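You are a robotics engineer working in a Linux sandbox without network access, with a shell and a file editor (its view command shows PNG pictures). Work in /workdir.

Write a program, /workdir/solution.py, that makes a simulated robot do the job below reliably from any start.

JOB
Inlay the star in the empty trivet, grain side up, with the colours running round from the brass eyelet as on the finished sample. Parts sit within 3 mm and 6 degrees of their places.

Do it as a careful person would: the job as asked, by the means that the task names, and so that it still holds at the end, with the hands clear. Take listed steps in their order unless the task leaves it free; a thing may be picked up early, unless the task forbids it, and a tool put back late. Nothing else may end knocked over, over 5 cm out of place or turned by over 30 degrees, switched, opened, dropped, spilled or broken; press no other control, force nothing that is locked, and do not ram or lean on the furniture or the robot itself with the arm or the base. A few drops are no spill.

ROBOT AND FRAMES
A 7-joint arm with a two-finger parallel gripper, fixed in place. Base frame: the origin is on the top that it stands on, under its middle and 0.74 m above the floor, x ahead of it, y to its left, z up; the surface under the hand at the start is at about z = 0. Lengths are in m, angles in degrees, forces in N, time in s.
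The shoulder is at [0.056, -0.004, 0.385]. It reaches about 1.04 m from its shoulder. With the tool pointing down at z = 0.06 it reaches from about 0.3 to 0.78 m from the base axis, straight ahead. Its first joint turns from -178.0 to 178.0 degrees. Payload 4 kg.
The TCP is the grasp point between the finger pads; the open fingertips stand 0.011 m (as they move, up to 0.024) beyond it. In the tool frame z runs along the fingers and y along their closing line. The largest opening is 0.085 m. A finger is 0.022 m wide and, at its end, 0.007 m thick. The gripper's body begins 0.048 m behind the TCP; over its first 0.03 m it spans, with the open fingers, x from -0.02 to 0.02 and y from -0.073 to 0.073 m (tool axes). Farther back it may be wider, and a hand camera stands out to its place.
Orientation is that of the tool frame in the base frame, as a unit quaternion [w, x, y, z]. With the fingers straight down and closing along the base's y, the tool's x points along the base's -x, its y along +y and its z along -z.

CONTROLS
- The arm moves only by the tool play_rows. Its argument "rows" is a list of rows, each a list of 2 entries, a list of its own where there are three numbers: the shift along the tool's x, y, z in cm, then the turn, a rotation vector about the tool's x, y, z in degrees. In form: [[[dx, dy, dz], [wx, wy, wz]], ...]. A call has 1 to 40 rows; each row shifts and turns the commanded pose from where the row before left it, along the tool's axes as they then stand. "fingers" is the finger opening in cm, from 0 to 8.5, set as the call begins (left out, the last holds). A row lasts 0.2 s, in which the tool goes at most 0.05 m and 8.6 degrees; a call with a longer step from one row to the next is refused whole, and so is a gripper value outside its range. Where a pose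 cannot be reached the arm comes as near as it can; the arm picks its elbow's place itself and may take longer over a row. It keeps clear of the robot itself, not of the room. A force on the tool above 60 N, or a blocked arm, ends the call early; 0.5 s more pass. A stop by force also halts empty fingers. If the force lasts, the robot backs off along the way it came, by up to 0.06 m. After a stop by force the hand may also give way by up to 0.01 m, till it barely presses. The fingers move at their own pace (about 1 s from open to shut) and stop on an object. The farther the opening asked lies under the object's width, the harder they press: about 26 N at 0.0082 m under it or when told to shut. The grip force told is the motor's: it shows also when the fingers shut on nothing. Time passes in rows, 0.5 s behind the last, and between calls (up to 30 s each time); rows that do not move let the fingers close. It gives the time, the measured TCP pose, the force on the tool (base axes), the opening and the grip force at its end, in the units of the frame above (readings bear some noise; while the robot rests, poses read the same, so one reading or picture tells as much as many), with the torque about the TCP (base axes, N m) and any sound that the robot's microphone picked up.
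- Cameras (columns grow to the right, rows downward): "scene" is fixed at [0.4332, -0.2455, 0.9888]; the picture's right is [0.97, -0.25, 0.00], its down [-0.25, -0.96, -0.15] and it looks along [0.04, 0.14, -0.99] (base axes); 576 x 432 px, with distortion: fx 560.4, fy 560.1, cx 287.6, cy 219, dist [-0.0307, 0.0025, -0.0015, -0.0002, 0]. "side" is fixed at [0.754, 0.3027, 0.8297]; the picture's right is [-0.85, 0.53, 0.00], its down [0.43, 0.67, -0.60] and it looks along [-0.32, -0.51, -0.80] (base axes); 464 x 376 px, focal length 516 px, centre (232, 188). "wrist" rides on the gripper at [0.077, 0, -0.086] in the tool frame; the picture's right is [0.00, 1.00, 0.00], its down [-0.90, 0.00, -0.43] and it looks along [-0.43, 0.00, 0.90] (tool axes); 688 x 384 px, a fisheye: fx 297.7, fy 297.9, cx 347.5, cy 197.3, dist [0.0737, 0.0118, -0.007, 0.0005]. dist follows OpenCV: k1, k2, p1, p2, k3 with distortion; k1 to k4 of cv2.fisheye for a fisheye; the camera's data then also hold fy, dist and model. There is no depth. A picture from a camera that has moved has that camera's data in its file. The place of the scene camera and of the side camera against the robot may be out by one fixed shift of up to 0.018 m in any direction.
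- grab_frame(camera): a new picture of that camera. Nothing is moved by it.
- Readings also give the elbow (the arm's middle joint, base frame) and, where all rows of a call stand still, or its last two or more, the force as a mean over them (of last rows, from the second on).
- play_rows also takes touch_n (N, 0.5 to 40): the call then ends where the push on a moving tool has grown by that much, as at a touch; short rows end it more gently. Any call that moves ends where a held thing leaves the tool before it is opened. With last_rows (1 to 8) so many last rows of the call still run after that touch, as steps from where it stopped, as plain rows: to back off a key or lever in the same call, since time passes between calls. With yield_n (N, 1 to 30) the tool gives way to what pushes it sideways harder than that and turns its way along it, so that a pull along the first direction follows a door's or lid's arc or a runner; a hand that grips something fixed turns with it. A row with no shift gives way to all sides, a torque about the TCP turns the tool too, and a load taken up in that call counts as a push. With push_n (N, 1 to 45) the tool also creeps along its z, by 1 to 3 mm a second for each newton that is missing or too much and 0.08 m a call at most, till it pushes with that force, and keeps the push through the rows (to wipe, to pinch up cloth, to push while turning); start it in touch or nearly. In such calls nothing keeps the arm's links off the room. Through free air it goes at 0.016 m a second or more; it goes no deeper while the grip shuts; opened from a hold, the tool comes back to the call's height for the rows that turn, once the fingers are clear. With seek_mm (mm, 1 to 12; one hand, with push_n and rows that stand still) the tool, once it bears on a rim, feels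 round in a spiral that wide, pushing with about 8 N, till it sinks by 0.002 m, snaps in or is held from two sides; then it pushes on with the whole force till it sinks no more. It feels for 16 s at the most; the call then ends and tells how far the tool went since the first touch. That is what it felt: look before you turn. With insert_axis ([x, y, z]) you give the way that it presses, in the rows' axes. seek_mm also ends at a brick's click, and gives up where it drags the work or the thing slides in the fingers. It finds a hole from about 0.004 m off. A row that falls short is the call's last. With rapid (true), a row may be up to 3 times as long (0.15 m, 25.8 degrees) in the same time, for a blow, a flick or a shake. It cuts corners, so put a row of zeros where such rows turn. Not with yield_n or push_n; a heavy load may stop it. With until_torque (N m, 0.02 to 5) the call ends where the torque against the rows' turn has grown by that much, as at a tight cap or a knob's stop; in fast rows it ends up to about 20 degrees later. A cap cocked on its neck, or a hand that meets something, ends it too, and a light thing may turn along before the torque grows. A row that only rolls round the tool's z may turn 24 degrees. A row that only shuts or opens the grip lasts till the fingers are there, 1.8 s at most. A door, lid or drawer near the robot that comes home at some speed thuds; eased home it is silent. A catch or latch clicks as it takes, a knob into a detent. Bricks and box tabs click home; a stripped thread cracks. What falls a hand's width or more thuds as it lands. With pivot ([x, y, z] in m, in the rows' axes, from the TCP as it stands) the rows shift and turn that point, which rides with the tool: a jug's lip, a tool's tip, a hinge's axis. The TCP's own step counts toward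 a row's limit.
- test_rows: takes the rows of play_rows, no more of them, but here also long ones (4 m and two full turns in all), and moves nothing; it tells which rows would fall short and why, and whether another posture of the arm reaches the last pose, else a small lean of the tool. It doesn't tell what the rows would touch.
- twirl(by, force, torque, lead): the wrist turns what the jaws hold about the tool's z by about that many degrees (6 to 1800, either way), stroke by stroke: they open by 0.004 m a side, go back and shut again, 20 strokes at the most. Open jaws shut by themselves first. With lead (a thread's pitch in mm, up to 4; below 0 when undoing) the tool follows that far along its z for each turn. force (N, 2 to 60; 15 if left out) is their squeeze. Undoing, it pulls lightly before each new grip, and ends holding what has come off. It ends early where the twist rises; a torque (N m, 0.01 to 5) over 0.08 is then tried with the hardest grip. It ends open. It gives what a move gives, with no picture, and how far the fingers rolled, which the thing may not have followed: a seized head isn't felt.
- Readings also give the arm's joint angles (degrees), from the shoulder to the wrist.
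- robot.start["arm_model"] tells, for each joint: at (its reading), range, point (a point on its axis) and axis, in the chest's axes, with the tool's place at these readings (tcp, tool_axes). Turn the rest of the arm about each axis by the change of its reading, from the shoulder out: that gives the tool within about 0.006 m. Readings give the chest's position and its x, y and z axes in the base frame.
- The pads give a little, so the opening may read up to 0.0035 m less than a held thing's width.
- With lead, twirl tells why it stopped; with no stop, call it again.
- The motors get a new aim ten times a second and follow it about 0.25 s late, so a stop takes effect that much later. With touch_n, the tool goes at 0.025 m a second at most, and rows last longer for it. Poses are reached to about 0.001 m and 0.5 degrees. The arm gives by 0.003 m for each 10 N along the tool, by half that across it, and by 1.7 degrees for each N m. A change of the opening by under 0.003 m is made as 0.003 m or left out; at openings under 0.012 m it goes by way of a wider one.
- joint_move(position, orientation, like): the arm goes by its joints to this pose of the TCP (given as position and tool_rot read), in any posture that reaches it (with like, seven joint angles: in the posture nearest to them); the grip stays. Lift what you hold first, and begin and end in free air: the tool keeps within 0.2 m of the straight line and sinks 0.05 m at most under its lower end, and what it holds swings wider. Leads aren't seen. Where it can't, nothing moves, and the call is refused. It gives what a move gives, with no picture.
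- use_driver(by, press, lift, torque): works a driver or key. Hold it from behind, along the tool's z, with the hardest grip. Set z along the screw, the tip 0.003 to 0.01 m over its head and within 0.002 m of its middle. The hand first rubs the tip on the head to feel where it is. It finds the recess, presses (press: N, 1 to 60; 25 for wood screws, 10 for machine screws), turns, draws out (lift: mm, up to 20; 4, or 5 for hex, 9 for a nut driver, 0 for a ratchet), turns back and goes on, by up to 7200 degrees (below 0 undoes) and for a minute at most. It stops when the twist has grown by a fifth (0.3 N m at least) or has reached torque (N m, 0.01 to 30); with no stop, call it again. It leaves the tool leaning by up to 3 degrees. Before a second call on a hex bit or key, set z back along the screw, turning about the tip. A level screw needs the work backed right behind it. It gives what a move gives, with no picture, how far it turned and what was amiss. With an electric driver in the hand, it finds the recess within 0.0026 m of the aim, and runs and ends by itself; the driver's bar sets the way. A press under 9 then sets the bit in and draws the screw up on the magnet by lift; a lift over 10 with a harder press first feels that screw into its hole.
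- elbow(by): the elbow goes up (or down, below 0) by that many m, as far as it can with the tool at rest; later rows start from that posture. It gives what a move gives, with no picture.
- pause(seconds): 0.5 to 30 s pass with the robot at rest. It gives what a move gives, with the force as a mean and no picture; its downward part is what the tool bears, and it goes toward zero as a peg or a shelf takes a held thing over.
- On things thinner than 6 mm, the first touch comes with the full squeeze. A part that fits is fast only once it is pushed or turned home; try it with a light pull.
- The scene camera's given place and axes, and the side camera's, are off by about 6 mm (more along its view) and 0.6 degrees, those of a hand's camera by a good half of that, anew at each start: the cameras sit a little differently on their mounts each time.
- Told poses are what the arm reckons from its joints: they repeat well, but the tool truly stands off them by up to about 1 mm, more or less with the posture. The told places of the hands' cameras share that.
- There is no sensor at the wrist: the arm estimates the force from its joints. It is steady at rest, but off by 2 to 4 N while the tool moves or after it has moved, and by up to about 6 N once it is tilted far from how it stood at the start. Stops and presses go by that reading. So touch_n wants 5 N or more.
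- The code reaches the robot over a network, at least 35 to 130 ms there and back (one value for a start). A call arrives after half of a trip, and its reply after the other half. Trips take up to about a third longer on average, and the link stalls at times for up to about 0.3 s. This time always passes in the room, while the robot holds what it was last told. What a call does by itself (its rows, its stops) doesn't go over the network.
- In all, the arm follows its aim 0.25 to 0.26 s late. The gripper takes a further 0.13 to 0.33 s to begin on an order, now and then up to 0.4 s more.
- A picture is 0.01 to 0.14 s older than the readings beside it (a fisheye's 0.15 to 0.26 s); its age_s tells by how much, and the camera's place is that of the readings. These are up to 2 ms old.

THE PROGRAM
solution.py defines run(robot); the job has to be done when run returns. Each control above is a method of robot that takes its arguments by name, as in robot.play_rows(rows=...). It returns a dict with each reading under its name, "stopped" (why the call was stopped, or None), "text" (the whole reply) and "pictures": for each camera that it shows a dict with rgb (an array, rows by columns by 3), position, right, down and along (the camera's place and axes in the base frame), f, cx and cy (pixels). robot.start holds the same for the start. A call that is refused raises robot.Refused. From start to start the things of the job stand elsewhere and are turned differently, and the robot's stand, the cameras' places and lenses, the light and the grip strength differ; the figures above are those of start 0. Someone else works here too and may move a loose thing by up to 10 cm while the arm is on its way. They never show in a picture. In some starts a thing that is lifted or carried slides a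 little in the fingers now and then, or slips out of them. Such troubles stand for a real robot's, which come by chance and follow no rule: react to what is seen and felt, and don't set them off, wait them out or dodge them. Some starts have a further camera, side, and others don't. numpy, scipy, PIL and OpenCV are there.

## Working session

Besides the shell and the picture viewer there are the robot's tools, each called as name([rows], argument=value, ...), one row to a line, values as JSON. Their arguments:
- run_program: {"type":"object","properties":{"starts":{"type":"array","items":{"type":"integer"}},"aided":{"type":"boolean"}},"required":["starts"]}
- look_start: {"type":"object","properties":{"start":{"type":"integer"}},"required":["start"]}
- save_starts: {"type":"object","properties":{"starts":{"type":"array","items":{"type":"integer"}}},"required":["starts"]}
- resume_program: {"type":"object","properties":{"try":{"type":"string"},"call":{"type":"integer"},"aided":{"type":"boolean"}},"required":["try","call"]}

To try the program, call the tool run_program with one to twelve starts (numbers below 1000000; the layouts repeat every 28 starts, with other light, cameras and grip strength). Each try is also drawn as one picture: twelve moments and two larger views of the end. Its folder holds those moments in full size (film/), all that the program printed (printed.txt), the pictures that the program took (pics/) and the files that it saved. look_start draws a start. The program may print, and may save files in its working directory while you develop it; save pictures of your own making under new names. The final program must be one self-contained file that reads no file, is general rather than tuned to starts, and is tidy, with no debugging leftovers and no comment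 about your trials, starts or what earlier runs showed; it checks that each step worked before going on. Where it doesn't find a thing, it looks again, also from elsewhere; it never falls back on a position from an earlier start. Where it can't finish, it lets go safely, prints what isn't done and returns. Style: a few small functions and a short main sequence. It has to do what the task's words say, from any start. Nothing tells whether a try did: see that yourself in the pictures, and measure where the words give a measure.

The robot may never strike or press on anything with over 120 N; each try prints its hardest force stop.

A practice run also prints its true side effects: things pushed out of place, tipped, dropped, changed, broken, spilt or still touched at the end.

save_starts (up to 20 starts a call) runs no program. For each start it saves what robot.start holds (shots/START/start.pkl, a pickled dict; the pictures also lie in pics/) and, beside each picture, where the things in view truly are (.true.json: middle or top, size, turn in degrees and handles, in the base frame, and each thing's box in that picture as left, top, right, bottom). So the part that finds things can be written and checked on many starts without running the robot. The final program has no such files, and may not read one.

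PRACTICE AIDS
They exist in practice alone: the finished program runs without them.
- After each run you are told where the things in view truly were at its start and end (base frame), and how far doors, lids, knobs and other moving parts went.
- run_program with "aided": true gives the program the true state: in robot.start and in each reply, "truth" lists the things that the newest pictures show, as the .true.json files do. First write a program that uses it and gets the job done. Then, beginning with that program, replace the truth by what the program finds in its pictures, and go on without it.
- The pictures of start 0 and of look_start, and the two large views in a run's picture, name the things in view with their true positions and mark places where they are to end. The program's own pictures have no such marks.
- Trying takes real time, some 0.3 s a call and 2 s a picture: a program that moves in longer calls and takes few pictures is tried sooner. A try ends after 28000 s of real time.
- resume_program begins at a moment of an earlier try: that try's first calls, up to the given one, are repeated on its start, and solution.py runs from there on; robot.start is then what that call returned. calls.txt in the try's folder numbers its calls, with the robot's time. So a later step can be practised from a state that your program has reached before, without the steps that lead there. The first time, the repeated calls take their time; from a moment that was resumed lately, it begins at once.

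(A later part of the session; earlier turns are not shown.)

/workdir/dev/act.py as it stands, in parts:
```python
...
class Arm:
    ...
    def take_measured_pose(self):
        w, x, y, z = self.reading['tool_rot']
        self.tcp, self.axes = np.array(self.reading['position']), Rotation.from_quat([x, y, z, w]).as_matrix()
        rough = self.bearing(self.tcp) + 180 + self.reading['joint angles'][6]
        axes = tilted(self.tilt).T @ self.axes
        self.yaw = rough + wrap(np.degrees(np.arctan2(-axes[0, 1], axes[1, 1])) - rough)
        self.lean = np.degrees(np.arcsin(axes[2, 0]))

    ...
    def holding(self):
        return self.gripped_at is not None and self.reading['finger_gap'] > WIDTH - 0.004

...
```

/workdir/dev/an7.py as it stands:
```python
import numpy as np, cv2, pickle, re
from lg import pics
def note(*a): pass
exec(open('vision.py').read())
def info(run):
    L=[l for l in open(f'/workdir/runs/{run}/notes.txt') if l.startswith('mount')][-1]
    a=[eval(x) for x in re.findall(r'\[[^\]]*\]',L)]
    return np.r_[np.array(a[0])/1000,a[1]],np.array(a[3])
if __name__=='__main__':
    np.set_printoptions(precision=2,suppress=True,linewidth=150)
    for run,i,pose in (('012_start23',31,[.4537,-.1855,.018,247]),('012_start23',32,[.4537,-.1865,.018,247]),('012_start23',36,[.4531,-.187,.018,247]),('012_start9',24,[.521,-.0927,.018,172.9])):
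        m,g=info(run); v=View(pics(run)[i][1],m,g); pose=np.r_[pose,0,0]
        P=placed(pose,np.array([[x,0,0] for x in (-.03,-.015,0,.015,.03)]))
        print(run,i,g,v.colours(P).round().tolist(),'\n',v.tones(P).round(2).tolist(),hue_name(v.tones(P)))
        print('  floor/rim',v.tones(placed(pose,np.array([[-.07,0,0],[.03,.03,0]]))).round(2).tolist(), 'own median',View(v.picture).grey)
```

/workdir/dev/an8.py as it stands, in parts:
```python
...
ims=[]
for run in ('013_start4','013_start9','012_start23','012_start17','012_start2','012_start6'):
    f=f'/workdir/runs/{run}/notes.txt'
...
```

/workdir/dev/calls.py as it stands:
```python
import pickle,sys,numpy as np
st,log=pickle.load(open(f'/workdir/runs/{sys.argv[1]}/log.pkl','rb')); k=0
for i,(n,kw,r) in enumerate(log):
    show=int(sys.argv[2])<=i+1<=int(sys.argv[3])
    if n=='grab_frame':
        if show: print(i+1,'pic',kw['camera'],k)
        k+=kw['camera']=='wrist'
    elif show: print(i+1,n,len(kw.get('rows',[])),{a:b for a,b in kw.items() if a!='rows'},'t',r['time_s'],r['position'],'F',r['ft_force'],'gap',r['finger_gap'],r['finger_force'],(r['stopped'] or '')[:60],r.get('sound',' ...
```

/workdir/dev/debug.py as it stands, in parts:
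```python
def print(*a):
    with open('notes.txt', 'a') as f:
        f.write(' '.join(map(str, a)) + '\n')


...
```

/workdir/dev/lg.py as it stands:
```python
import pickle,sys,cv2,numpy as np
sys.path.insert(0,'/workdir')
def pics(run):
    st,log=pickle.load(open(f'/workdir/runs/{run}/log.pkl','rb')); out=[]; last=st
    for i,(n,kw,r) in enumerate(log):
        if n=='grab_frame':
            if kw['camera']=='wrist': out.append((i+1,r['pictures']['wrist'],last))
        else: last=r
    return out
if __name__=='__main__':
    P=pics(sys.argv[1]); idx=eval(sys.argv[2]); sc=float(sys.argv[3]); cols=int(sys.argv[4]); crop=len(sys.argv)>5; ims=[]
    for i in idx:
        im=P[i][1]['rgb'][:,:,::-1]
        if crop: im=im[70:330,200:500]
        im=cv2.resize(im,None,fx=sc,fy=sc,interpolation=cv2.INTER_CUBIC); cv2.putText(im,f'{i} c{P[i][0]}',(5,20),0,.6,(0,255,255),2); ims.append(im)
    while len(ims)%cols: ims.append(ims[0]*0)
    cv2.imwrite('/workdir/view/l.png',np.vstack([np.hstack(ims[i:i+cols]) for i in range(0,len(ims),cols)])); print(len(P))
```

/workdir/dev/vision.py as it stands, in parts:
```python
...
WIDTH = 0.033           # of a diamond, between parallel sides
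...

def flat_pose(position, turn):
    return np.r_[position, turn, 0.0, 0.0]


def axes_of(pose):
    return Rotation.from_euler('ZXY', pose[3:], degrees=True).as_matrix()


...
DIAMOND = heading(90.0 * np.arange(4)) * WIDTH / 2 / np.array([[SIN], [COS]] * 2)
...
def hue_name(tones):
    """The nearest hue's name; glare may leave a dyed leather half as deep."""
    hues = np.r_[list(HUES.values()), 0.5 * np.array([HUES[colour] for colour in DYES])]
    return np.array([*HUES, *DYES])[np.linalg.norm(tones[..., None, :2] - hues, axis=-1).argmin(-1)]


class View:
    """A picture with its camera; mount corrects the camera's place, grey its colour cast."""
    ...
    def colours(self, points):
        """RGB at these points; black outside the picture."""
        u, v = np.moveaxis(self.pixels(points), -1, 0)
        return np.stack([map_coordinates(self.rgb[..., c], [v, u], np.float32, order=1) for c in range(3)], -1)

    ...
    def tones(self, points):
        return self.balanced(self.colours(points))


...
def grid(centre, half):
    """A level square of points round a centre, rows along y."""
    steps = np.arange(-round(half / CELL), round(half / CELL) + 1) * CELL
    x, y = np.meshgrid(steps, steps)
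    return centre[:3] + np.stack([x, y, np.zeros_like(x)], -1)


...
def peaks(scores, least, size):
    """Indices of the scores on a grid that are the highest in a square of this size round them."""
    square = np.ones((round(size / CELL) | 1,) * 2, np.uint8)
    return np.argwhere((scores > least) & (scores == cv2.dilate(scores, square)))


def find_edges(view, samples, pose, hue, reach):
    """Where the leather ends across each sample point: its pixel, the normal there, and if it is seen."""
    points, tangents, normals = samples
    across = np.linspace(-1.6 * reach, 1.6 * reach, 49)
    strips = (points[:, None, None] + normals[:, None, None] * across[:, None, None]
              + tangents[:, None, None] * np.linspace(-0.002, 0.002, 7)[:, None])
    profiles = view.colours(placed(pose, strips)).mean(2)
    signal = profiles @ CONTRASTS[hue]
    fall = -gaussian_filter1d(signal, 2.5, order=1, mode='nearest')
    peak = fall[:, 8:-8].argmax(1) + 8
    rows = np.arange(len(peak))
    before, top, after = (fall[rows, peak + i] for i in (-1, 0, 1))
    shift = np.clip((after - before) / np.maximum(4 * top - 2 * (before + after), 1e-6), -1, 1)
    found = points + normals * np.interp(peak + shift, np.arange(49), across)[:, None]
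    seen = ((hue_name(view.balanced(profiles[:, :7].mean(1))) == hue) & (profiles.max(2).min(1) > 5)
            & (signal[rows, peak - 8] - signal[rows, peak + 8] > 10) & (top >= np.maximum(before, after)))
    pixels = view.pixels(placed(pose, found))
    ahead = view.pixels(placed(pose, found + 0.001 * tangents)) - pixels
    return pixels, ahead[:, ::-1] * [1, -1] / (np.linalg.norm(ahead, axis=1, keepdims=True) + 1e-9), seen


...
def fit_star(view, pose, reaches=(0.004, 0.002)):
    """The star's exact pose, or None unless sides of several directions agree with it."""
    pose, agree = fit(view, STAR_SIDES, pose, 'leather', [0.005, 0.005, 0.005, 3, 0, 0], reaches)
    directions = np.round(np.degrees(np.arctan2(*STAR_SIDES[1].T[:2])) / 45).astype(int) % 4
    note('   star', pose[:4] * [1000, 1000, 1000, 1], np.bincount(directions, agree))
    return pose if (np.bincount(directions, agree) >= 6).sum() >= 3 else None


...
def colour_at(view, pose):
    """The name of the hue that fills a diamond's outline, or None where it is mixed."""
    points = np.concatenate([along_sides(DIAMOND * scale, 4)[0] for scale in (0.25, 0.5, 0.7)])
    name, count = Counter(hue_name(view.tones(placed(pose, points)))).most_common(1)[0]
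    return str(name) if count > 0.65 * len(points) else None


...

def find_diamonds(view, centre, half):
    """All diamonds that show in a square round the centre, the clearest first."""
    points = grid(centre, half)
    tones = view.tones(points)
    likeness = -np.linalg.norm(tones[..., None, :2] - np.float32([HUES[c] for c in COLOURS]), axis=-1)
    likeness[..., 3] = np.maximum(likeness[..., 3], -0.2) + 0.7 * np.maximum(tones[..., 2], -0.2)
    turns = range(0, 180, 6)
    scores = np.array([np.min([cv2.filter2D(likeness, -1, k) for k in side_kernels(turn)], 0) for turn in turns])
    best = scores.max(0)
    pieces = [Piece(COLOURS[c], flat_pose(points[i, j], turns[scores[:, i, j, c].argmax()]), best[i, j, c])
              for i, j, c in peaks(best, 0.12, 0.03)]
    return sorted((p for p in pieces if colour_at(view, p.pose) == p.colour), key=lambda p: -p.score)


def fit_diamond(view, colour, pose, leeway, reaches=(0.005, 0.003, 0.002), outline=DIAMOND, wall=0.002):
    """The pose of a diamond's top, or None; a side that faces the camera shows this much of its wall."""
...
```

```bash
cd /workdir/dev && cat > summ.py <<'E'
import sys,glob,re,numpy as np
lo=int(sys.argv[1]); hi=int(sys.argv[2]) if len(sys.argv)>2 else 999
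for d in sorted(glob.glob('/workdir/runs/*_start*')):
    n=int(d.split('/')[-1].split('_')[0])
    if not lo<=n<=hi: continue
    L=open(d+'/notes.txt').read().splitlines()
    g=lambda k:[l for l in L if l.strip().startswith(k)]
    print('==',d.split('/')[-1],[l[:40] for l in L[-2:]], 'lean',[l.split('lean ')[1].split()[0] for l in g('pick') if 'lean 0' not in l],'down',[round(float(l.split()[1]),1) for l in g('down')],'looks',len(g('error')))
    out=[];pic=0
    r=lambda s:re.sub(r'-?\d+\.\d+',lambda m:str(round(float(m.group()))),s).replace(', ',',')
    for l in L:
        s=l.strip()
        if s.startswith('pic '): pic=s.split()[1]
        elif s.startswith('SLOT'): out.append(['  '+s.split()[1]+'.'+s.split()[3]])
        elif not out:
            if s.startswith('Trouble'): print('  ',s[:80])
        elif s.startswith('DROP'): out[-1].append('drop-'+s.split()[1])
        elif s.startswith('Trouble') and 'test drop' not in s: out[-1].append(f'p{pic} !'+s[9:60])
        elif s.startswith('top'): top=s
        elif s.startswith('MISSED'):
            m=re.match(r'top (\S+) tilt (\[.*?\]) held up (\S+)',top); out[-1].append(f'p{pic} miss z{float(m[1])*1000:.0f} t{r(m[2])} up{r(m[3])}')
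        elif s.startswith('SLIDE'):
            m=re.match(r'SLIDE (\S+) at .* by (\[.*?\]) to .* tilt (\[.*?\])',s); out[-1].append(f'p{pic} SLIDE {m[1]} {r(m[2])} t{r(m[3])}')
        elif s.startswith('PROUD'): out[-1].append(f'p{pic} '+r(s))
    for o in out:
        if len(o)>1 and not (len(o)==2 and o[1].startswith('drop')): print(' | '.join(o)[:700])
E
python3 summ.py 14 | cut -c1-420 | head -48
```

```text
== 014_start2 ['pick red [0.1584, -0.2215, 0.018] yaw 29', 'Trouble: stopped in row 27: the force on'] lean [] down [-0.0, 0.1, 0.4, 1.2, 0.1, 0.4, 1.1] looks 25
  0.1 | p17 miss z12 t[10,6] up1 | p19 miss z11 t[17,10] up7 | p21 SLIDE table [-9,-53,0] t[17,10] | p23 miss z6 t[-2,-1] up2 | p25 miss z6 t[2,-2] up2 | p27 SLIDE table [-12,0,0] t[2,-2]
  1.1 | p39 miss z14 t[3,2] up3 | p41 miss z14 t[5,1] up5 | p43 SLIDE table [-168,6,0] t[5,1] | p45 miss z6 t[-1,1] up5 | p47 miss z6 t[0,1] up4 | p49 SLIDE table [-30,-4,0] t[0,1]
  2.1 | p62 miss z11 t[17,5] up5 | p64 miss z10 t[14,5] up5 | p66 SLIDE table [13,192,0] t[14,5] | p67 !the cream diamond is not where it was seen
  2.2 | p72 SLIDE rim [-28,-34,0] t[-2,14]
  4.1 | p100 !the diamond could not be lined up with its place
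  4.2 | p105 !stopped in row 2: the held thing left the tool; the
  7.0 | p143 !the red diamond is not where it was seen
  7.1 | p149 !the red diamond is not where it was seen
  7.2 | p156 !the red diamond is not where it was seen
  7.3 | p162 !the red diamond is not where it was seen
  7.4 | p169 !the red diamond is not where it was seen
  7.5 | p175 !the red diamond is not where it was seen
  7.6 | p182 miss z0 t[1,-3] up6 | p183 !the red diamond is not where it was seen
  7.7 | p189 !the red diamond is not where it was seen
  7.8 | p196 !the red diamond is not where it was seen
  7.9 | p202 !the red diamond is not where it was seen
  7.10 | p210 miss z9 t[-4,-37] up1 | p211 !the red diamond is not where it was seen
  7.11 | p214 !stopped in row 27: the force on the tool passed its
== 014_start4 ['Not done: no diamond is inlaid in these ', 'time 3652.1'] lean [] down [0.5, 0.0, 0.4, 0.8, 0.7, 0.5] looks 89
  0.1 | p19 miss z6 t[4,1] up6 | p21 miss z6 t[2,-1] up6 | p23 SLIDE table [-37,-20,0] t[2,-1] | p25 miss z6 t[3,1] up6 | p27 miss z6 t[3,-2] up5 | p29 SLIDE table [-12,0,0] t[3,-2] | p31 miss z6 t[3,2] up5
  1.1 | p43 miss z13 t[20,2] up7 | p45 miss z12 t[1,2] up2 | p47 SLIDE table [65,-58,0] t[1,2] | p49 miss z6 t[2,0] up5 | p51 miss z6 t[-3,-1] up5 | p53 SLIDE table [0,-18,0] t[-3,-1] | p55 miss z6 t[2,-1] up5 | p57 miss z6 t[4,1] up5 | p59 SLIDE table [1,-9,0] t[4,1] | p59 !the fingers got no hold of the green diamond
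  1.2 | p64 miss z6 t[3,1] up6
  2.1 | p76 miss z12 t[18,5] up5 | p78 miss z12 t[13,5] up4 | p80 SLIDE table [-70,78,0] t[13,5] | p81 !the cream diamond is not where it was seen
  2.2 | p86 miss z11 t[11,4] up5 | p88 miss z11 t[17,5] up6 | p90 SLIDE table [-39,53,0] t[17,5] | p92 miss z11 t[12,5] up3 | p94 miss z10 t[18,4] up6 | p96 SLIDE table [-25,48,0] t[18,4] | p98 miss z11 t[13,5] up5 | p100 miss z11 t[18,5] up6 | p102 SLIDE table [-13,40,0] t[18,5] | p102 !the fingers got no hold of the cream diamond
  2.3 | p107 miss z12 t[13,4] up5 | p109 miss z11 t[18,4] up5 | p111 SLIDE table [-5,36,0] t[18,4] | p113 miss z12 t[13,4] up4 | p115 miss z11 t[18,3] up3 | p117 SLIDE table [-5,33,0] t[18,3] | p118 !the cream diamond is not where it was seen
  4.1 | p143 miss z10 t[-4,-5] up6 | p145 miss z10 t[-4,-5] up5 | p147 SLIDE table [54,-60,0] t[-4,-5] | p149 miss z9 t[-4,-5] up5 | p151 miss z11 t[-5,-4] up4 | p153 SLIDE table [1,-21,0] t[-5,-4] | p155 miss z10 t[-5,-5] up3 | p157 miss z9 t[-6,-3] up6 | p159 SLIDE table [-3,-15,0] t[-6,-3] | p159 !the fingers got no hold of the blue diamond
  4.2 | p164 miss z6 t[2,1] up5 | p166 miss z6 t[3,0] up5 | p168 SLIDE table [-2,-15,0] t[3,0] | p170 miss z6 t[-3,-1] up5 | p178 !the diamond could not be lined up with its place
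  4.3 | p189 !the diamond could not be lined up with its place
  4.4 | p194 miss z6 t[-2,-1] up5 | p202 !the diamond could not be lined up with its place
  4.5 | p213 !the diamond could not be lined up with its place
  4.6 | p218 miss z6 t[-3,-1] up5 | p226 !the diamond could not be lined up with its place
  4.7 | p237 !the diamond could not be lined up with its place
  4.8 | p242 miss z6 t[-3,-1] up5 | p250 !the diamond could not be lined up with its place
  4.9 | p261 !the diamond could not be lined up with its place
  4.10 | p266 miss z6 t[-3,-1] up5 | p274 !the diamond could not be lined up with its place
  4.11 | p285 !the diamond could not be lined up with its place
  4.12 | p290 miss z6 t[-3,-1] up5 | p298 !the diamond could not be lined up with its place
  4.13 | p309 !the diamond could not be lined up with its place
```

```bash
cd /workdir/dev && python3 lg.py 014_start4 "[18,24,42,44,48,75,81,85,91,142,148,173]" 1.05 4 c; cp ../view/l.png ../view/l4.png; python3 lg.py 014_start2 "[16,22,38,44,61,67,97,100,139,143,181,209]" 1.05 4 c; grep -A12 "pic 172" ../runs/014_start4/notes.txt | cut -c1-110 | grep -v star;  grep -A22 "pic 97" ../runs/014_start2/notes.txt | cut -c1-110 | grep "error\|inhand"
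```

```text
335
215
    pic 172 call 936
   fit blue [618.77, -117.32, 6.3, 111.38, 1.57, -0.74] [9.0, 9.0, 9.0, 9.0]
  top 0.0063 tilt [1.57, -0.74] held up 0.7879 gap 0.032 29.3 j [-40.6, 52.0, 111.5]
    pic 173 call 942
   fit blue [475.01, -127.66, 43.4, 0.88, 0.0, 0.66] [9.0, 9.0, 8.0, 6.0]
  inhand [0.2394, -0.8511, -0.0005] [0.3206, 0.0, 0.6575]
  error [0.45, 0.69, -16.27] -0.4006 -0.6575
    pic 174 call 944
   fit blue [472.35, -126.93, 27.4, 0.44, 0.0, -3.9] [5.0, 7.0, 4.0, 6.0]
  inhand [2.89, -0.32, -0.01] [0.29, 0.0, -3.9]
  error [3.18, 0.07, -0.57] 0.0445 3.9
  inhand [0.0094, 0.1641, 0.0012] [-0.15, 0.0, 3.25]
  error [-1.79, -1.11, -1.92] 0.3202 -3.25
  inhand [1.37, 0.32, 0.17] [-0.5348, 0.0, -0.8383]
  error [0.8, 1.48, 0.37] 0.3903 0.8383
  inhand [0.0519, 0.1501, 0.0065] [-0.65, 0.0, 2.51]
  error [-0.4569, -0.9521, 0.5706] 0.1043 -2.51
  inhand [-0.1202, 0.0949, -0.0151] [-0.76, 0.0, 2.59]
  error [-0.4529, -0.9239, -0.4239] 0.1183 -2.59
```

View /workdir/view/l4.png

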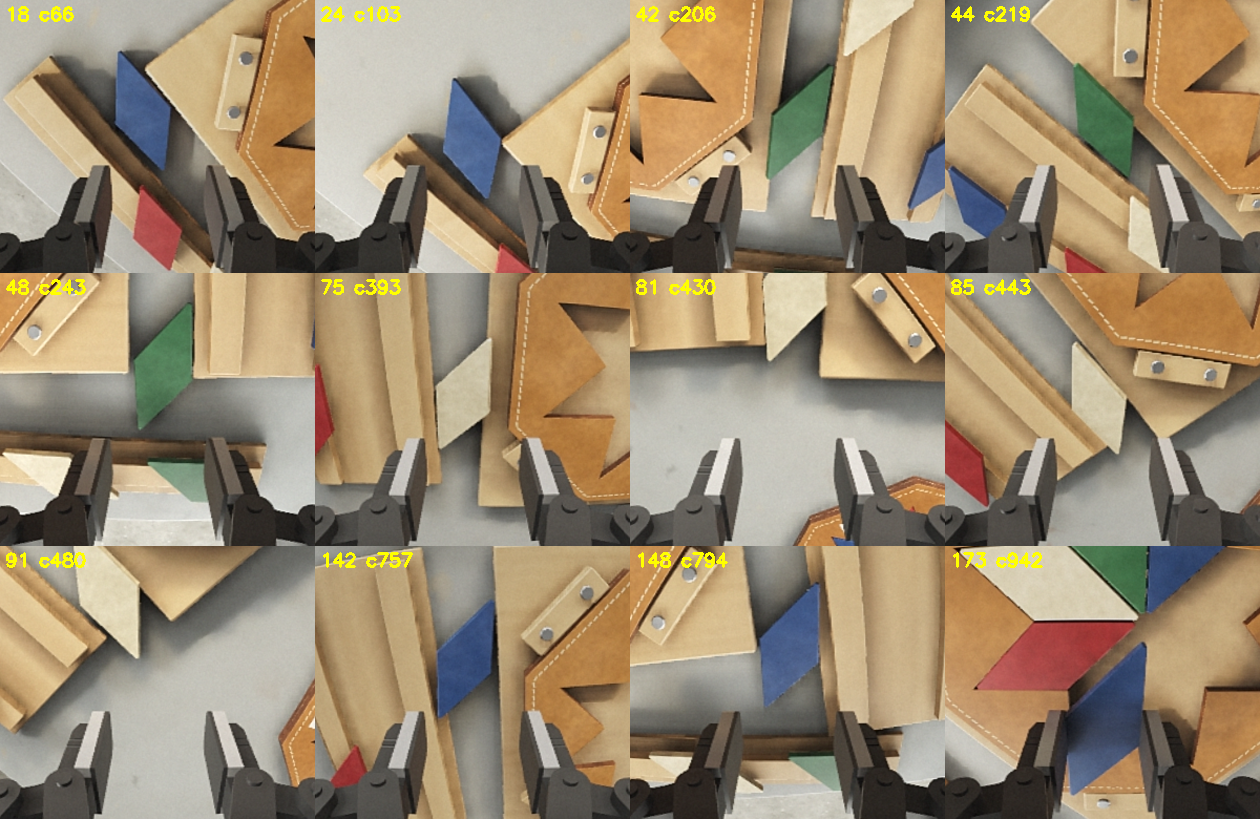

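View /workdir/view/l.png

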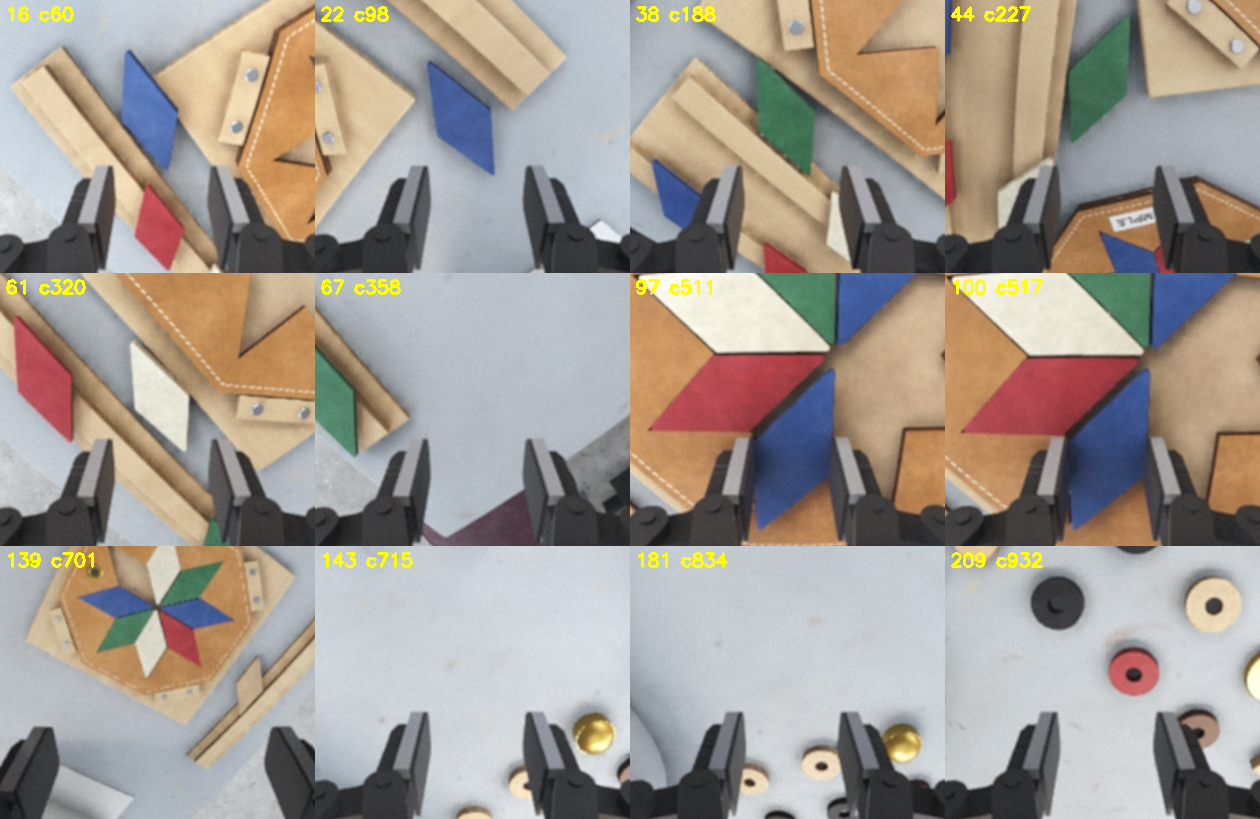

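```bash
cd /workdir/dev && grep -A30 "pic 173" ../runs/014_start4/notes.txt | grep "fit\|star\|error" | cut -c1-100 | head -18;  grep -A30 "pic 95 " ../runs/014_start2/notes.txt | cut -c1-100 | grep "fit\|star\|error" | head -18; grep -B3 "pic 95 " ../runs/014_start2/notes.txt | cut -c1-120; python3 calls.py 014_start4 942 953 | grep play | cut -c1-120; python3 calls.py 014_start2 507 518 | grep play | cut -c1-120
```

```text
   fit blue [475.01, -127.66, 43.4, 0.88, 0.0, 0.66] [9.0, 9.0, 8.0, 6.0]
   star [435.02, -110.61, 18.13, 135.48] [16.0, 14.0, 10.0, 21.0]
  error [0.45, 0.69, -16.27] -0.4006 -0.6575
   fit blue [472.35, -126.93, 27.4, 0.44, 0.0, -3.9] [5.0, 7.0, 4.0, 6.0]
   star [435.09, -110.52, 17.83, 135.49] [14.0, 14.0, 9.0, 19.0]
  error [3.18, 0.07, -0.57] 0.0445 3.9
   fit blue [479.5, -126.74, 27.87, -0.05, 0.0, 5.93] [9.0, 8.0, 0.0, 6.0]
   star [435.21, -110.39, 18.14, 135.49] [14.0, 15.0, 8.0, 21.0]
  error [-3.84, 0.0, -0.73] 0.5421 -5.93
   fit blue [473.55, -126.9, 26.6, 0.9, 0.0, -3.7] [8.0, 7.0, 1.0, 6.0]
   star [434.83, -110.36, 18.09, 135.5] [15.0, 15.0, 8.0, 21.0]
  error [1.72, 0.2, 0.49] -0.4081 3.7
   fit blue [472.08, -126.55, 26.82, 0.2, 0.0, -6.31] [3.0, 7.0, 3.0, 5.0]
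   star [435.09, -110.45, 18.13, 135.49] [15.0, 15.0, 9.0, 21.0]
  error [3.45, -0.24, 0.31] 0.2905 6.31
   fit blue [480.17, -126.95, 29.14, 0.56, 0.0, 7.55] [9.0, 9.0, 9.0, 6.0]
   star [435.63, -110.34, 18.08, 135.53] [15.0, 15.0, 9.0, 21.0]
  error [-4.09, 0.28, -2.06] -0.0294 -7.55
   fit blue [476.4, 248.96, 43.42, 45.79, 0.0, -2.84] [9.0, 9.0, 9.0, 7.0]
   star [436.68, 230.59, 18.07, 180.58] [16.0, 17.0, 9.0, 21.0]
  error [0.41, -1.27, -16.35] -0.2158 2.84
   fit blue [475.4, 246.54, 27.22, 45.47, 0.0, -7.23] [5.0, 9.0, 2.0, 6.0]
   star [436.64, 230.71, 17.89, 180.56] [15.0, 13.0, 8.0, 21.0]
  error [1.38, 1.26, -0.33] 0.0901 7.23
   fit blue [478.75, 248.76, 28.6, 45.23, 0.0, 3.25] [9.0, 9.0, 9.0, 6.0]
   star [436.82, 230.57, 17.68, 180.55] [16.0, 16.0, 9.0, 21.0]
  error [-1.79, -1.11, -1.92] 0.3202 -3.25
   fit blue [476.09, 246.48, 26.4, 45.17, 0.0, -0.84] [5.0, 9.0, 3.0, 7.0]
   star [436.76, 230.87, 17.77, 180.56] [16.0, 15.0, 9.0, 21.0]
  error [0.8, 1.48, 0.37] 0.3903 0.8383
   fit blue [477.26, 248.7, 26.3, 45.45, 0.0, 2.51] [9.0, 9.0, 9.0, 6.0]
   star [436.66, 230.66, 17.87, 180.55] [16.0, 15.0, 9.0, 21.0]
  error [-0.4569, -0.9521, 0.5706] 0.1043 -2.51
   fit blue [477.32, 248.68, 27.3, 45.43, 0.0, 2.59] [9.0, 9.0, 9.0, 6.0]
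   star [436.73, 230.67, 17.88, 180.55] [16.0, 15.0, 9.0, 21.0]
  error [-0.4529, -0.9239, -0.4239] 0.1183 -2.59
    pic 94 call 502
   fit blue [423.44, 370.52, 18.52, 129.76, 2.7, -3.72] [9.0, 9.0, 9.0, 9.0]
  top 0.0185 tilt [2.7, -3.72] held up -0.2084 gap 0.0319 19.7 j [14.1, -22.2, -55.2]
    pic 95 call 507
943 play_rows 6 {} t 2144.2 [0.4756, -0.1266, 0.047] F [-1.5, -0.3, 2.5] gap 0.032 29.2  
945 play_rows 5 {} t 2146.0 [0.48, -0.1264, 0.0474] F [-0.8, -0.1, 1.8] gap 0.032 29.7  
947 play_rows 5 {} t 2147.8 [0.4746, -0.1264, 0.0462] F [0.2, 0.2, 1.6] gap 0.032 28.8  
949 play_rows 5 {} t 2149.6 [0.4776, -0.1262, 0.0464] F [-0.2, -1.8, 2.7] gap 0.032 29.0  
951 play_rows 5 {} t 2151.4 [0.4831, -0.1261, 0.0485] F [-1.0, -0.6, -0.1] gap 0.032 28.6  
953 play_rows 5 {} t 2153.2 [0.4763, -0.1262, 0.0451] F [3.1, -0.3, 0.8] gap 0.032 28.7  
508 play_rows 6 {} t 1123.2 [0.4768, 0.2474, 0.0459] F [1.0, -1.3, 1.7] gap 0.0319 20.0  
510 play_rows 5 {} t 1124.9 [0.4807, 0.2505, 0.0471] F [0.6, -0.6, 0.6] gap 0.0319 20.2  
512 play_rows 5 {} t 1126.7 [0.4791, 0.2491, 0.0449] F [1.5, 0.8, 1.5] gap 0.0319 20.1  
514 play_rows 5 {} t 1128.4 [0.4792, 0.2505, 0.0448] F [1.5, 0.1, 0.7] gap 0.0319 20.1  
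516 play_rows 5 {} t 1130.1 [0.4791, 0.2504, 0.0458] F [1.2, 0.0, 0.1] gap 0.0319 19.4  
518 play_rows 5 {} t 1131.8 [0.4787, 0.249, 0.0452] F [1.7, 0.3, 0.5] gap 0.0319 20.1  
```

```bash
cd /workdir/dev && cat > rep.py <<'E'
import sys,re,pickle,glob,os,numpy as np
from lg import pics
from an7 import info
def collect(runs):
    D=[]
    for run in runs:
        m,g=info(run); P=pics(run); L=open(f'/workdir/runs/{run}/notes.txt').read().splitlines(); grp=0
        for i,l in enumerate(L):
            s=l.strip()
            if s.startswith('pic '): k=int(s.split()[1])
            if s.startswith('pick'): skew=float(s.split()[-1]); grp+=1
            if s.startswith(('fit','star')):
                kind='star' if s.startswith('star') else 'hand' if L[i+1].strip().startswith('inhand') else 'laid' if L[i+1].strip().startswith('LAID') else 'pick'
                p=np.array(eval(re.search(r'\[.*?\]',s).group())); p[:3]/=1000; p=np.r_[p,0,0][:6]
                if kind=='star' and not (L[i-1].strip().startswith('inhand') or (grp and L[i-1].strip().startswith('pic ') and P[k][1]['position'][2]<.25)): continue
                D.append(dict(run=run,k=k,kind=kind,colour=s.split()[1],pose=p,skew=skew if grp else 0,grp=grp,pic=P[k][1],last=P[k][2],m=m,g=g))
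    return D
E
cat > an9.py <<'E'
from rep import *
import cv2
D=collect(['013_start4','013_start9','014_start2','014_start4'])
src=open('vision.py').read()
alt=lambda f:src.replace("peak = fall[:, 8:-8].argmax(1) + 8",f"inner = fall[:, 8:-8]; peak = ((inner >= fall[:, 9:-7]) & (inner >= {f} * inner.max(1, keepdims=True))).argmax(1) + 8")
for name,code in (('max',src),('.5',alt(.5)),('.35',alt(.35)),('.25',alt(.25))):
    N={'note':lambda *a:None}; exec(code,N); globals().update({k:N[k] for k in N if k[0]!='_'})
    first={}; diff=[]; st=[]; laid=[]; pk=[]; fails=0
    for d in D:
        v=View(d['pic'],d['m'],d['g'])
        if d['kind']=='hand':
            w,x,y,z=d['last']['tool_rot']; A=Rotation.from_quat([x,y,z,w]).as_matrix(); t=np.array(d['last']['position'])
            nar=d['last']['finger_gap']/(WIDTH+.0005); ol=DIAMOND@axes_of(flat_pose([0,0,0],d['skew']))*[nar**-.5,nar,1]
            key=d['run'],d['grp']; p0=flat_pose(d['pose'][:3],d['pose'][3])
            if key in first: p0[:2]=(t+A@first[key][0])[:2]
            p=fit_diamond(v,d['colour'],p0,[0.004, 0.001, 0, 2, 0, 6], (0.007, 0.004, 0.002), ol)
            if p is None: fails+=1; continue
            rel=(p[:3]-t)@A; pit=p[5]-np.degrees(np.arcsin(A[2,0]))
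            if key not in first: first[key]=rel,pit,0
            elif first[key][2]==0: diff.append([*(rel-first[key][0])[:2]*1000,pit-first[key][1]]); first[key]=(*first[key][:2],1)
        elif d['kind']=='star':
            p=fit_star(v,d['pose'])
            if p is not None: st.append((p-d['pose'])[:4]*[1000,1000,1000,1])
            else: fails+=100
        elif d['kind']=='pick' and d['k']%2:
            p=fit_diamond(v,d['colour'],d['pose'],[0.004, 0.004, 0.004, 4, 3, 3])
            if p is not None: pk.append(np.r_[(p-d['pose'])[:4]*[1000,1000,1000,1]])
            else: fails+=10000
    diff=np.abs(diff); r=lambda a:np.round(a,2).tolist()
    print(name,'fails',fails,'hand n',len(diff),'med',r(np.median(diff,0)),'p80',r(np.percentile(diff,80,0)),'max',r(diff.max(0)),'pitch0',r(np.percentile([f[1] for f in first.values()],[10,50,90])),'| star',r(np.mean(st,0)),r(np.std(st,0)),'| pick',r(np.mean(pk,0)),r(np.std(pk,0)))
E
python3 an9.py
```

```text
max fails 0 hand n 41 med [0.46, 0.2, 1.0] p80 [2.57, 0.38, 4.61] max [4.22, 0.64, 8.65] pitch0 [-0.18, 0.91, 3.19] | star [0.0, 0.0, -0.0, 0.0] [0.0, 0.0, 0.01, 0.0] | pick [0.04, -0.06, 0.07, -0.04] [0.49, 0.68, 1.82, 0.86]
.5 fails 0 hand n 41 med [0.13, 0.11, 0.44] p80 [0.46, 0.23, 1.01] max [1.49, 0.6, 2.7] pitch0 [-0.18, 0.91, 3.37] | star [0.0, 0.0, -0.0, 0.0] [0.0, 0.0, 0.01, 0.0] | pick [-0.03, -0.14, -0.13, -0.13] [0.56, 1.0, 1.45, 0.94]
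.35 fails 0 hand n 41 med [0.13, 0.11, 0.44] p80 [0.46, 0.23, 1.01] max [1.49, 0.6, 2.75] pitch0 [-0.2, 0.91, 3.37] | star [0.0, 0.0, -0.0, 0.0] [0.01, 0.0, 0.01, 0.0] | pick [-0.07, -0.13, -0.15, -0.13] [0.66, 0.85, 1.51, 0.93]
.25 fails 0 hand n 41 med [0.13, 0.11, 0.44] p80 [0.46, 0.23, 1.01] max [1.49, 0.61, 2.75] pitch0 [-0.2, 0.91, 3.37] | star [0.0, 0.0, -0.0, 0.0] [0.01, 0.0, 0.01, 0.0] | pick [-0.1, -0.16, -0.18, -0.16] [0.78, 1.25, 1.65, 0.98]
```

```bash
cd /workdir/dev && python3 lg.py 014_start2 "[63,65,66,69,70,71]" 0.62 3; python3 calls.py 014_start2 334 358 | grep -v pic | cut -c1-125
```

```text
215
334 play_rows 7 {'fingers': 0} t 734.1 [0.5757, 0.2587, 0.0453] F [2.1, -1.4, 0.8] gap 0.0 26.9  
335 play_rows 19 {'touch_n': 6} t 737.7 [0.5763, 0.2592, 0.0331] F [1.2, -1.7, 1.0] gap 0.0 26.3 stopped in row 15: the force
336 pause 0 {'seconds': 0.5} t 738.8 [0.5763, 0.2592, 0.0332] F [1.2, -1.7, 0.6] gap 0.0 26.5  
337 play_rows 6 {} t 740.5 [0.5766, 0.2594, 0.033] F [0.5, -2.0, 3.9] gap 0.0 22.7  
338 play_rows 1 {} t 741.3 [0.5752, 0.2591, 0.0379] F [1.9, -1.8, -0.9] gap 0.0 26.7  
339 play_rows 5 {'fingers': 4.0} t 742.9 [0.5768, 0.2582, 0.0379] F [1.5, -1.7, -0.1] gap 0.0399 0.2  
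341 play_rows 10 {} t 745.6 [0.5758, 0.2586, 0.0331] F [2.5, -3.8, 7.9] gap 0.0399 0.1  
342 play_rows 2 {'fingers': 4.0} t 746.6 [0.5758, 0.2586, 0.0331] F [2.5, -3.9, 7.8] gap 0.0399 0.8  
343 play_rows 3 {} t 747.8 [0.5729, 0.2587, 0.0626] F [1.0, -2.2, -1.2] gap 0.0399 0.1  
344 play_rows 22 {'fingers': 8.5} t 752.8 [0.4341, 0.2309, 0.2728] F [1.8, -0.1, 0.0] gap 0.0851 0.2  
346 play_rows 30 {'fingers': 8.5} t 759.4 [0.4351, 0.2306, 0.2734] F [1.8, -2.2, 0.0] gap 0.0851 0.0  
348 play_rows 39 {'fingers': 0} t 769.8 [0.5688, 0.2589, 0.0879] F [1.5, -2.1, 1.5] gap 0.0 26.4  
349 play_rows 7 {'fingers': 0} t 771.7 [0.5737, 0.2592, 0.0424] F [1.9, -2.4, 0.7] gap 0.0 26.5  
350 play_rows 19 {'touch_n': 6} t 774.8 [0.5742, 0.2594, 0.0336] F [2.3, -1.1, 1.4] gap 0.0 26.6 stopped in row 13: the force
351 pause 0 {'seconds': 0.5} t 775.9 [0.5741, 0.2592, 0.0337] F [1.8, -1.3, 1.2] gap 0.0 26.3  
352 play_rows 6 {} t 777.7 [0.5747, 0.2593, 0.0334] F [1.2, -2.9, 3.4] gap 0.0 26.8  
353 play_rows 40 {'push_n': 6} t 786.3 [0.5805, 0.3746, 0.0246] F [2.4, -6.2, 5.0] gap 0.0 27.1  
354 play_rows 26 {'push_n': 6} t 791.1 [0.582, 0.4257, 0.0248] F [1.7, -0.8, 2.3] gap 0.0 26.5  
355 play_rows 3 {} t 792.4 [0.5828, 0.4245, 0.06] F [2.9, -1.0, -0.1] gap 0.0 27.0  
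356 play_rows 14 {'fingers': 4.0} t 796.3 [0.5188, 0.3195, 0.0874] F [2.5, -1.2, -0.3] gap 0.0399 0.1  
357 play_rows 9 {} t 798.7 [0.5807, 0.4511, 0.0866] F [1.2, -2.4, -0.2] gap 0.0399 0.1  
```

View /workdir/view/l.png

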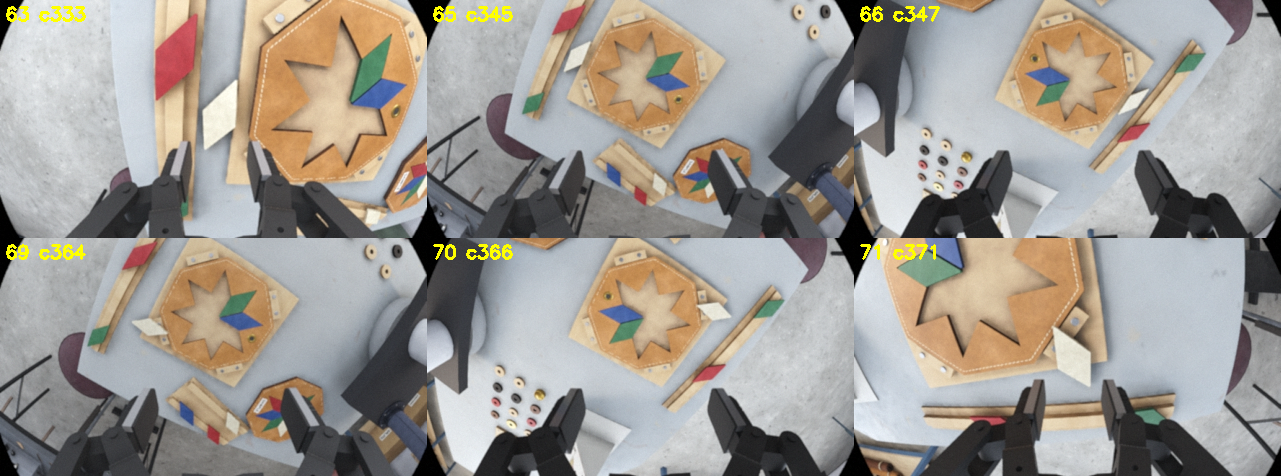

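```bash
cd /workdir/dev && awk '/SLOT 3 try 0/,/SLOT 4 try 0/' ../runs/014_start2/notes.txt | grep "pic \|pick\|DROP\|SLOT\|^   red" | cut -c1-70 | head -16 | tr '\n' ';'; python3 lg.py 014_start2 "[79,81,82]" 0.62 3
```

```text
SLOT 3 try 0 t 913.6;pick red [0.6179, 0.2029, 0.018] yaw 262.5 lean 0 skew 22.5;    pic 78 call 416;    pic 79 call 423;DROP channel 0.4372;    pic 80 call 432;    pic 81 call 434;    pic 82 call 436;   red [0.1879, -0.1839, 0.018] 66.0 0.1775;   red [0.3099, -0.1859, 0.018] 78.0 0.1378;   red [0.2819, 0.4981, 0.018] 138.0 1.66;   red [0.1699, -0.2199, 0.018] 90.0 0.2288;SLOT 3 try 1 t 958.1;pick red [0.2819, 0.4981, 0.018] yaw 160.5 lean 0 skew 22.5;    pic 83 call 441;    pic 84 call 448;215
```

View /workdir/view/l.png

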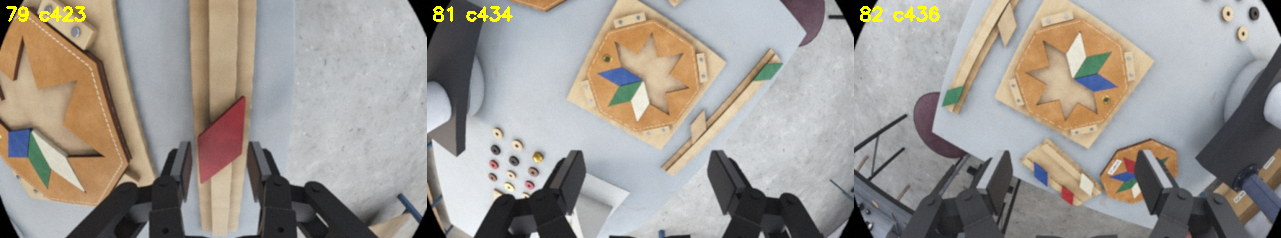

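```bash
cd /workdir/dev && python3 - <<'E'
v=open('vision.py').read()
v=v.replace("    peak = fall[:, 8:-8].argmax(1) + 8\n","    steep = fall[:, 8:-8] >= 0.4 * fall[:, 8:-8].max(1, keepdims=True)\n    peak = (steep & (fall[:, 8:-8] >= fall[:, 9:-7])).argmax(1) + 8\n")
v=v.replace('"""Where the leather ends across each sample point: its pixel, the normal there, and if it is seen."""','"""The first clear edge across each sample point, from the leather out: its pixel, its normal, and if it is seen."""')
open('vision.py','w').write(v)
E
cat > an10.py <<'E'
from an7 import *
from lg import pics
m,g=info('013_start4'); P=pics('013_start4'); ims=[]
for k in (50,53,57,61):
    v=View(P[k][1],m,g); c=np.array([.442,-.116,.018])
    src=open('vision.py').read().replace("if colour_at(view, p.pose) == p.colour)",")").replace("peaks(best, 0.12","peaks(best, 0.03"); N={'note':note}; exec(src,N)
    print(k,[(p.colour,p.pose[:4].round(3).tolist(),round(float(p.score),2),colour_at(v,p.pose)) for p in N['find_diamonds'](v,c,.09) if p.colour=='cream'][:2])
    G=grid(c,.08); im=v.colours(G)[...,::-1]; names=hue_name(v.tones(G)); h=np.zeros_like(im); h[names=='cream']=255; h[names=='wood']=(80,140,180); h[names=='leather']=(0,80,160); h[names=='grey']=128
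    ims.append(cv2.resize(np.uint8(np.vstack([im,h])),None,fx=3.5,fy=3.5,interpolation=0))
cv2.imwrite('/workdir/view/l.png',np.hstack(ims))
E
python3 an10.py
```

```text
50 [('cream', [0.442, -0.116, 0.018, 24.0], 0.28, 'grey'), ('cream', [0.352, -0.206, 0.018, 90.0], 0.16, 'grey')]
53 [('cream', [0.44, -0.116, 0.018, 24.0], 0.32, 'grey'), ('cream', [0.352, -0.206, 0.018, 0.0], 0.12, 'grey')]
57 [('cream', [0.438, -0.118, 0.018, 24.0], 0.33, 'grey'), ('cream', [0.352, -0.206, 0.018, 0.0], 0.11, 'grey')]
61 [('cream', [0.44, -0.118, 0.018, 24.0], 0.36, 'cream'), ('cream', [0.352, -0.206, 0.018, 90.0], 0.15, 'grey')]
```

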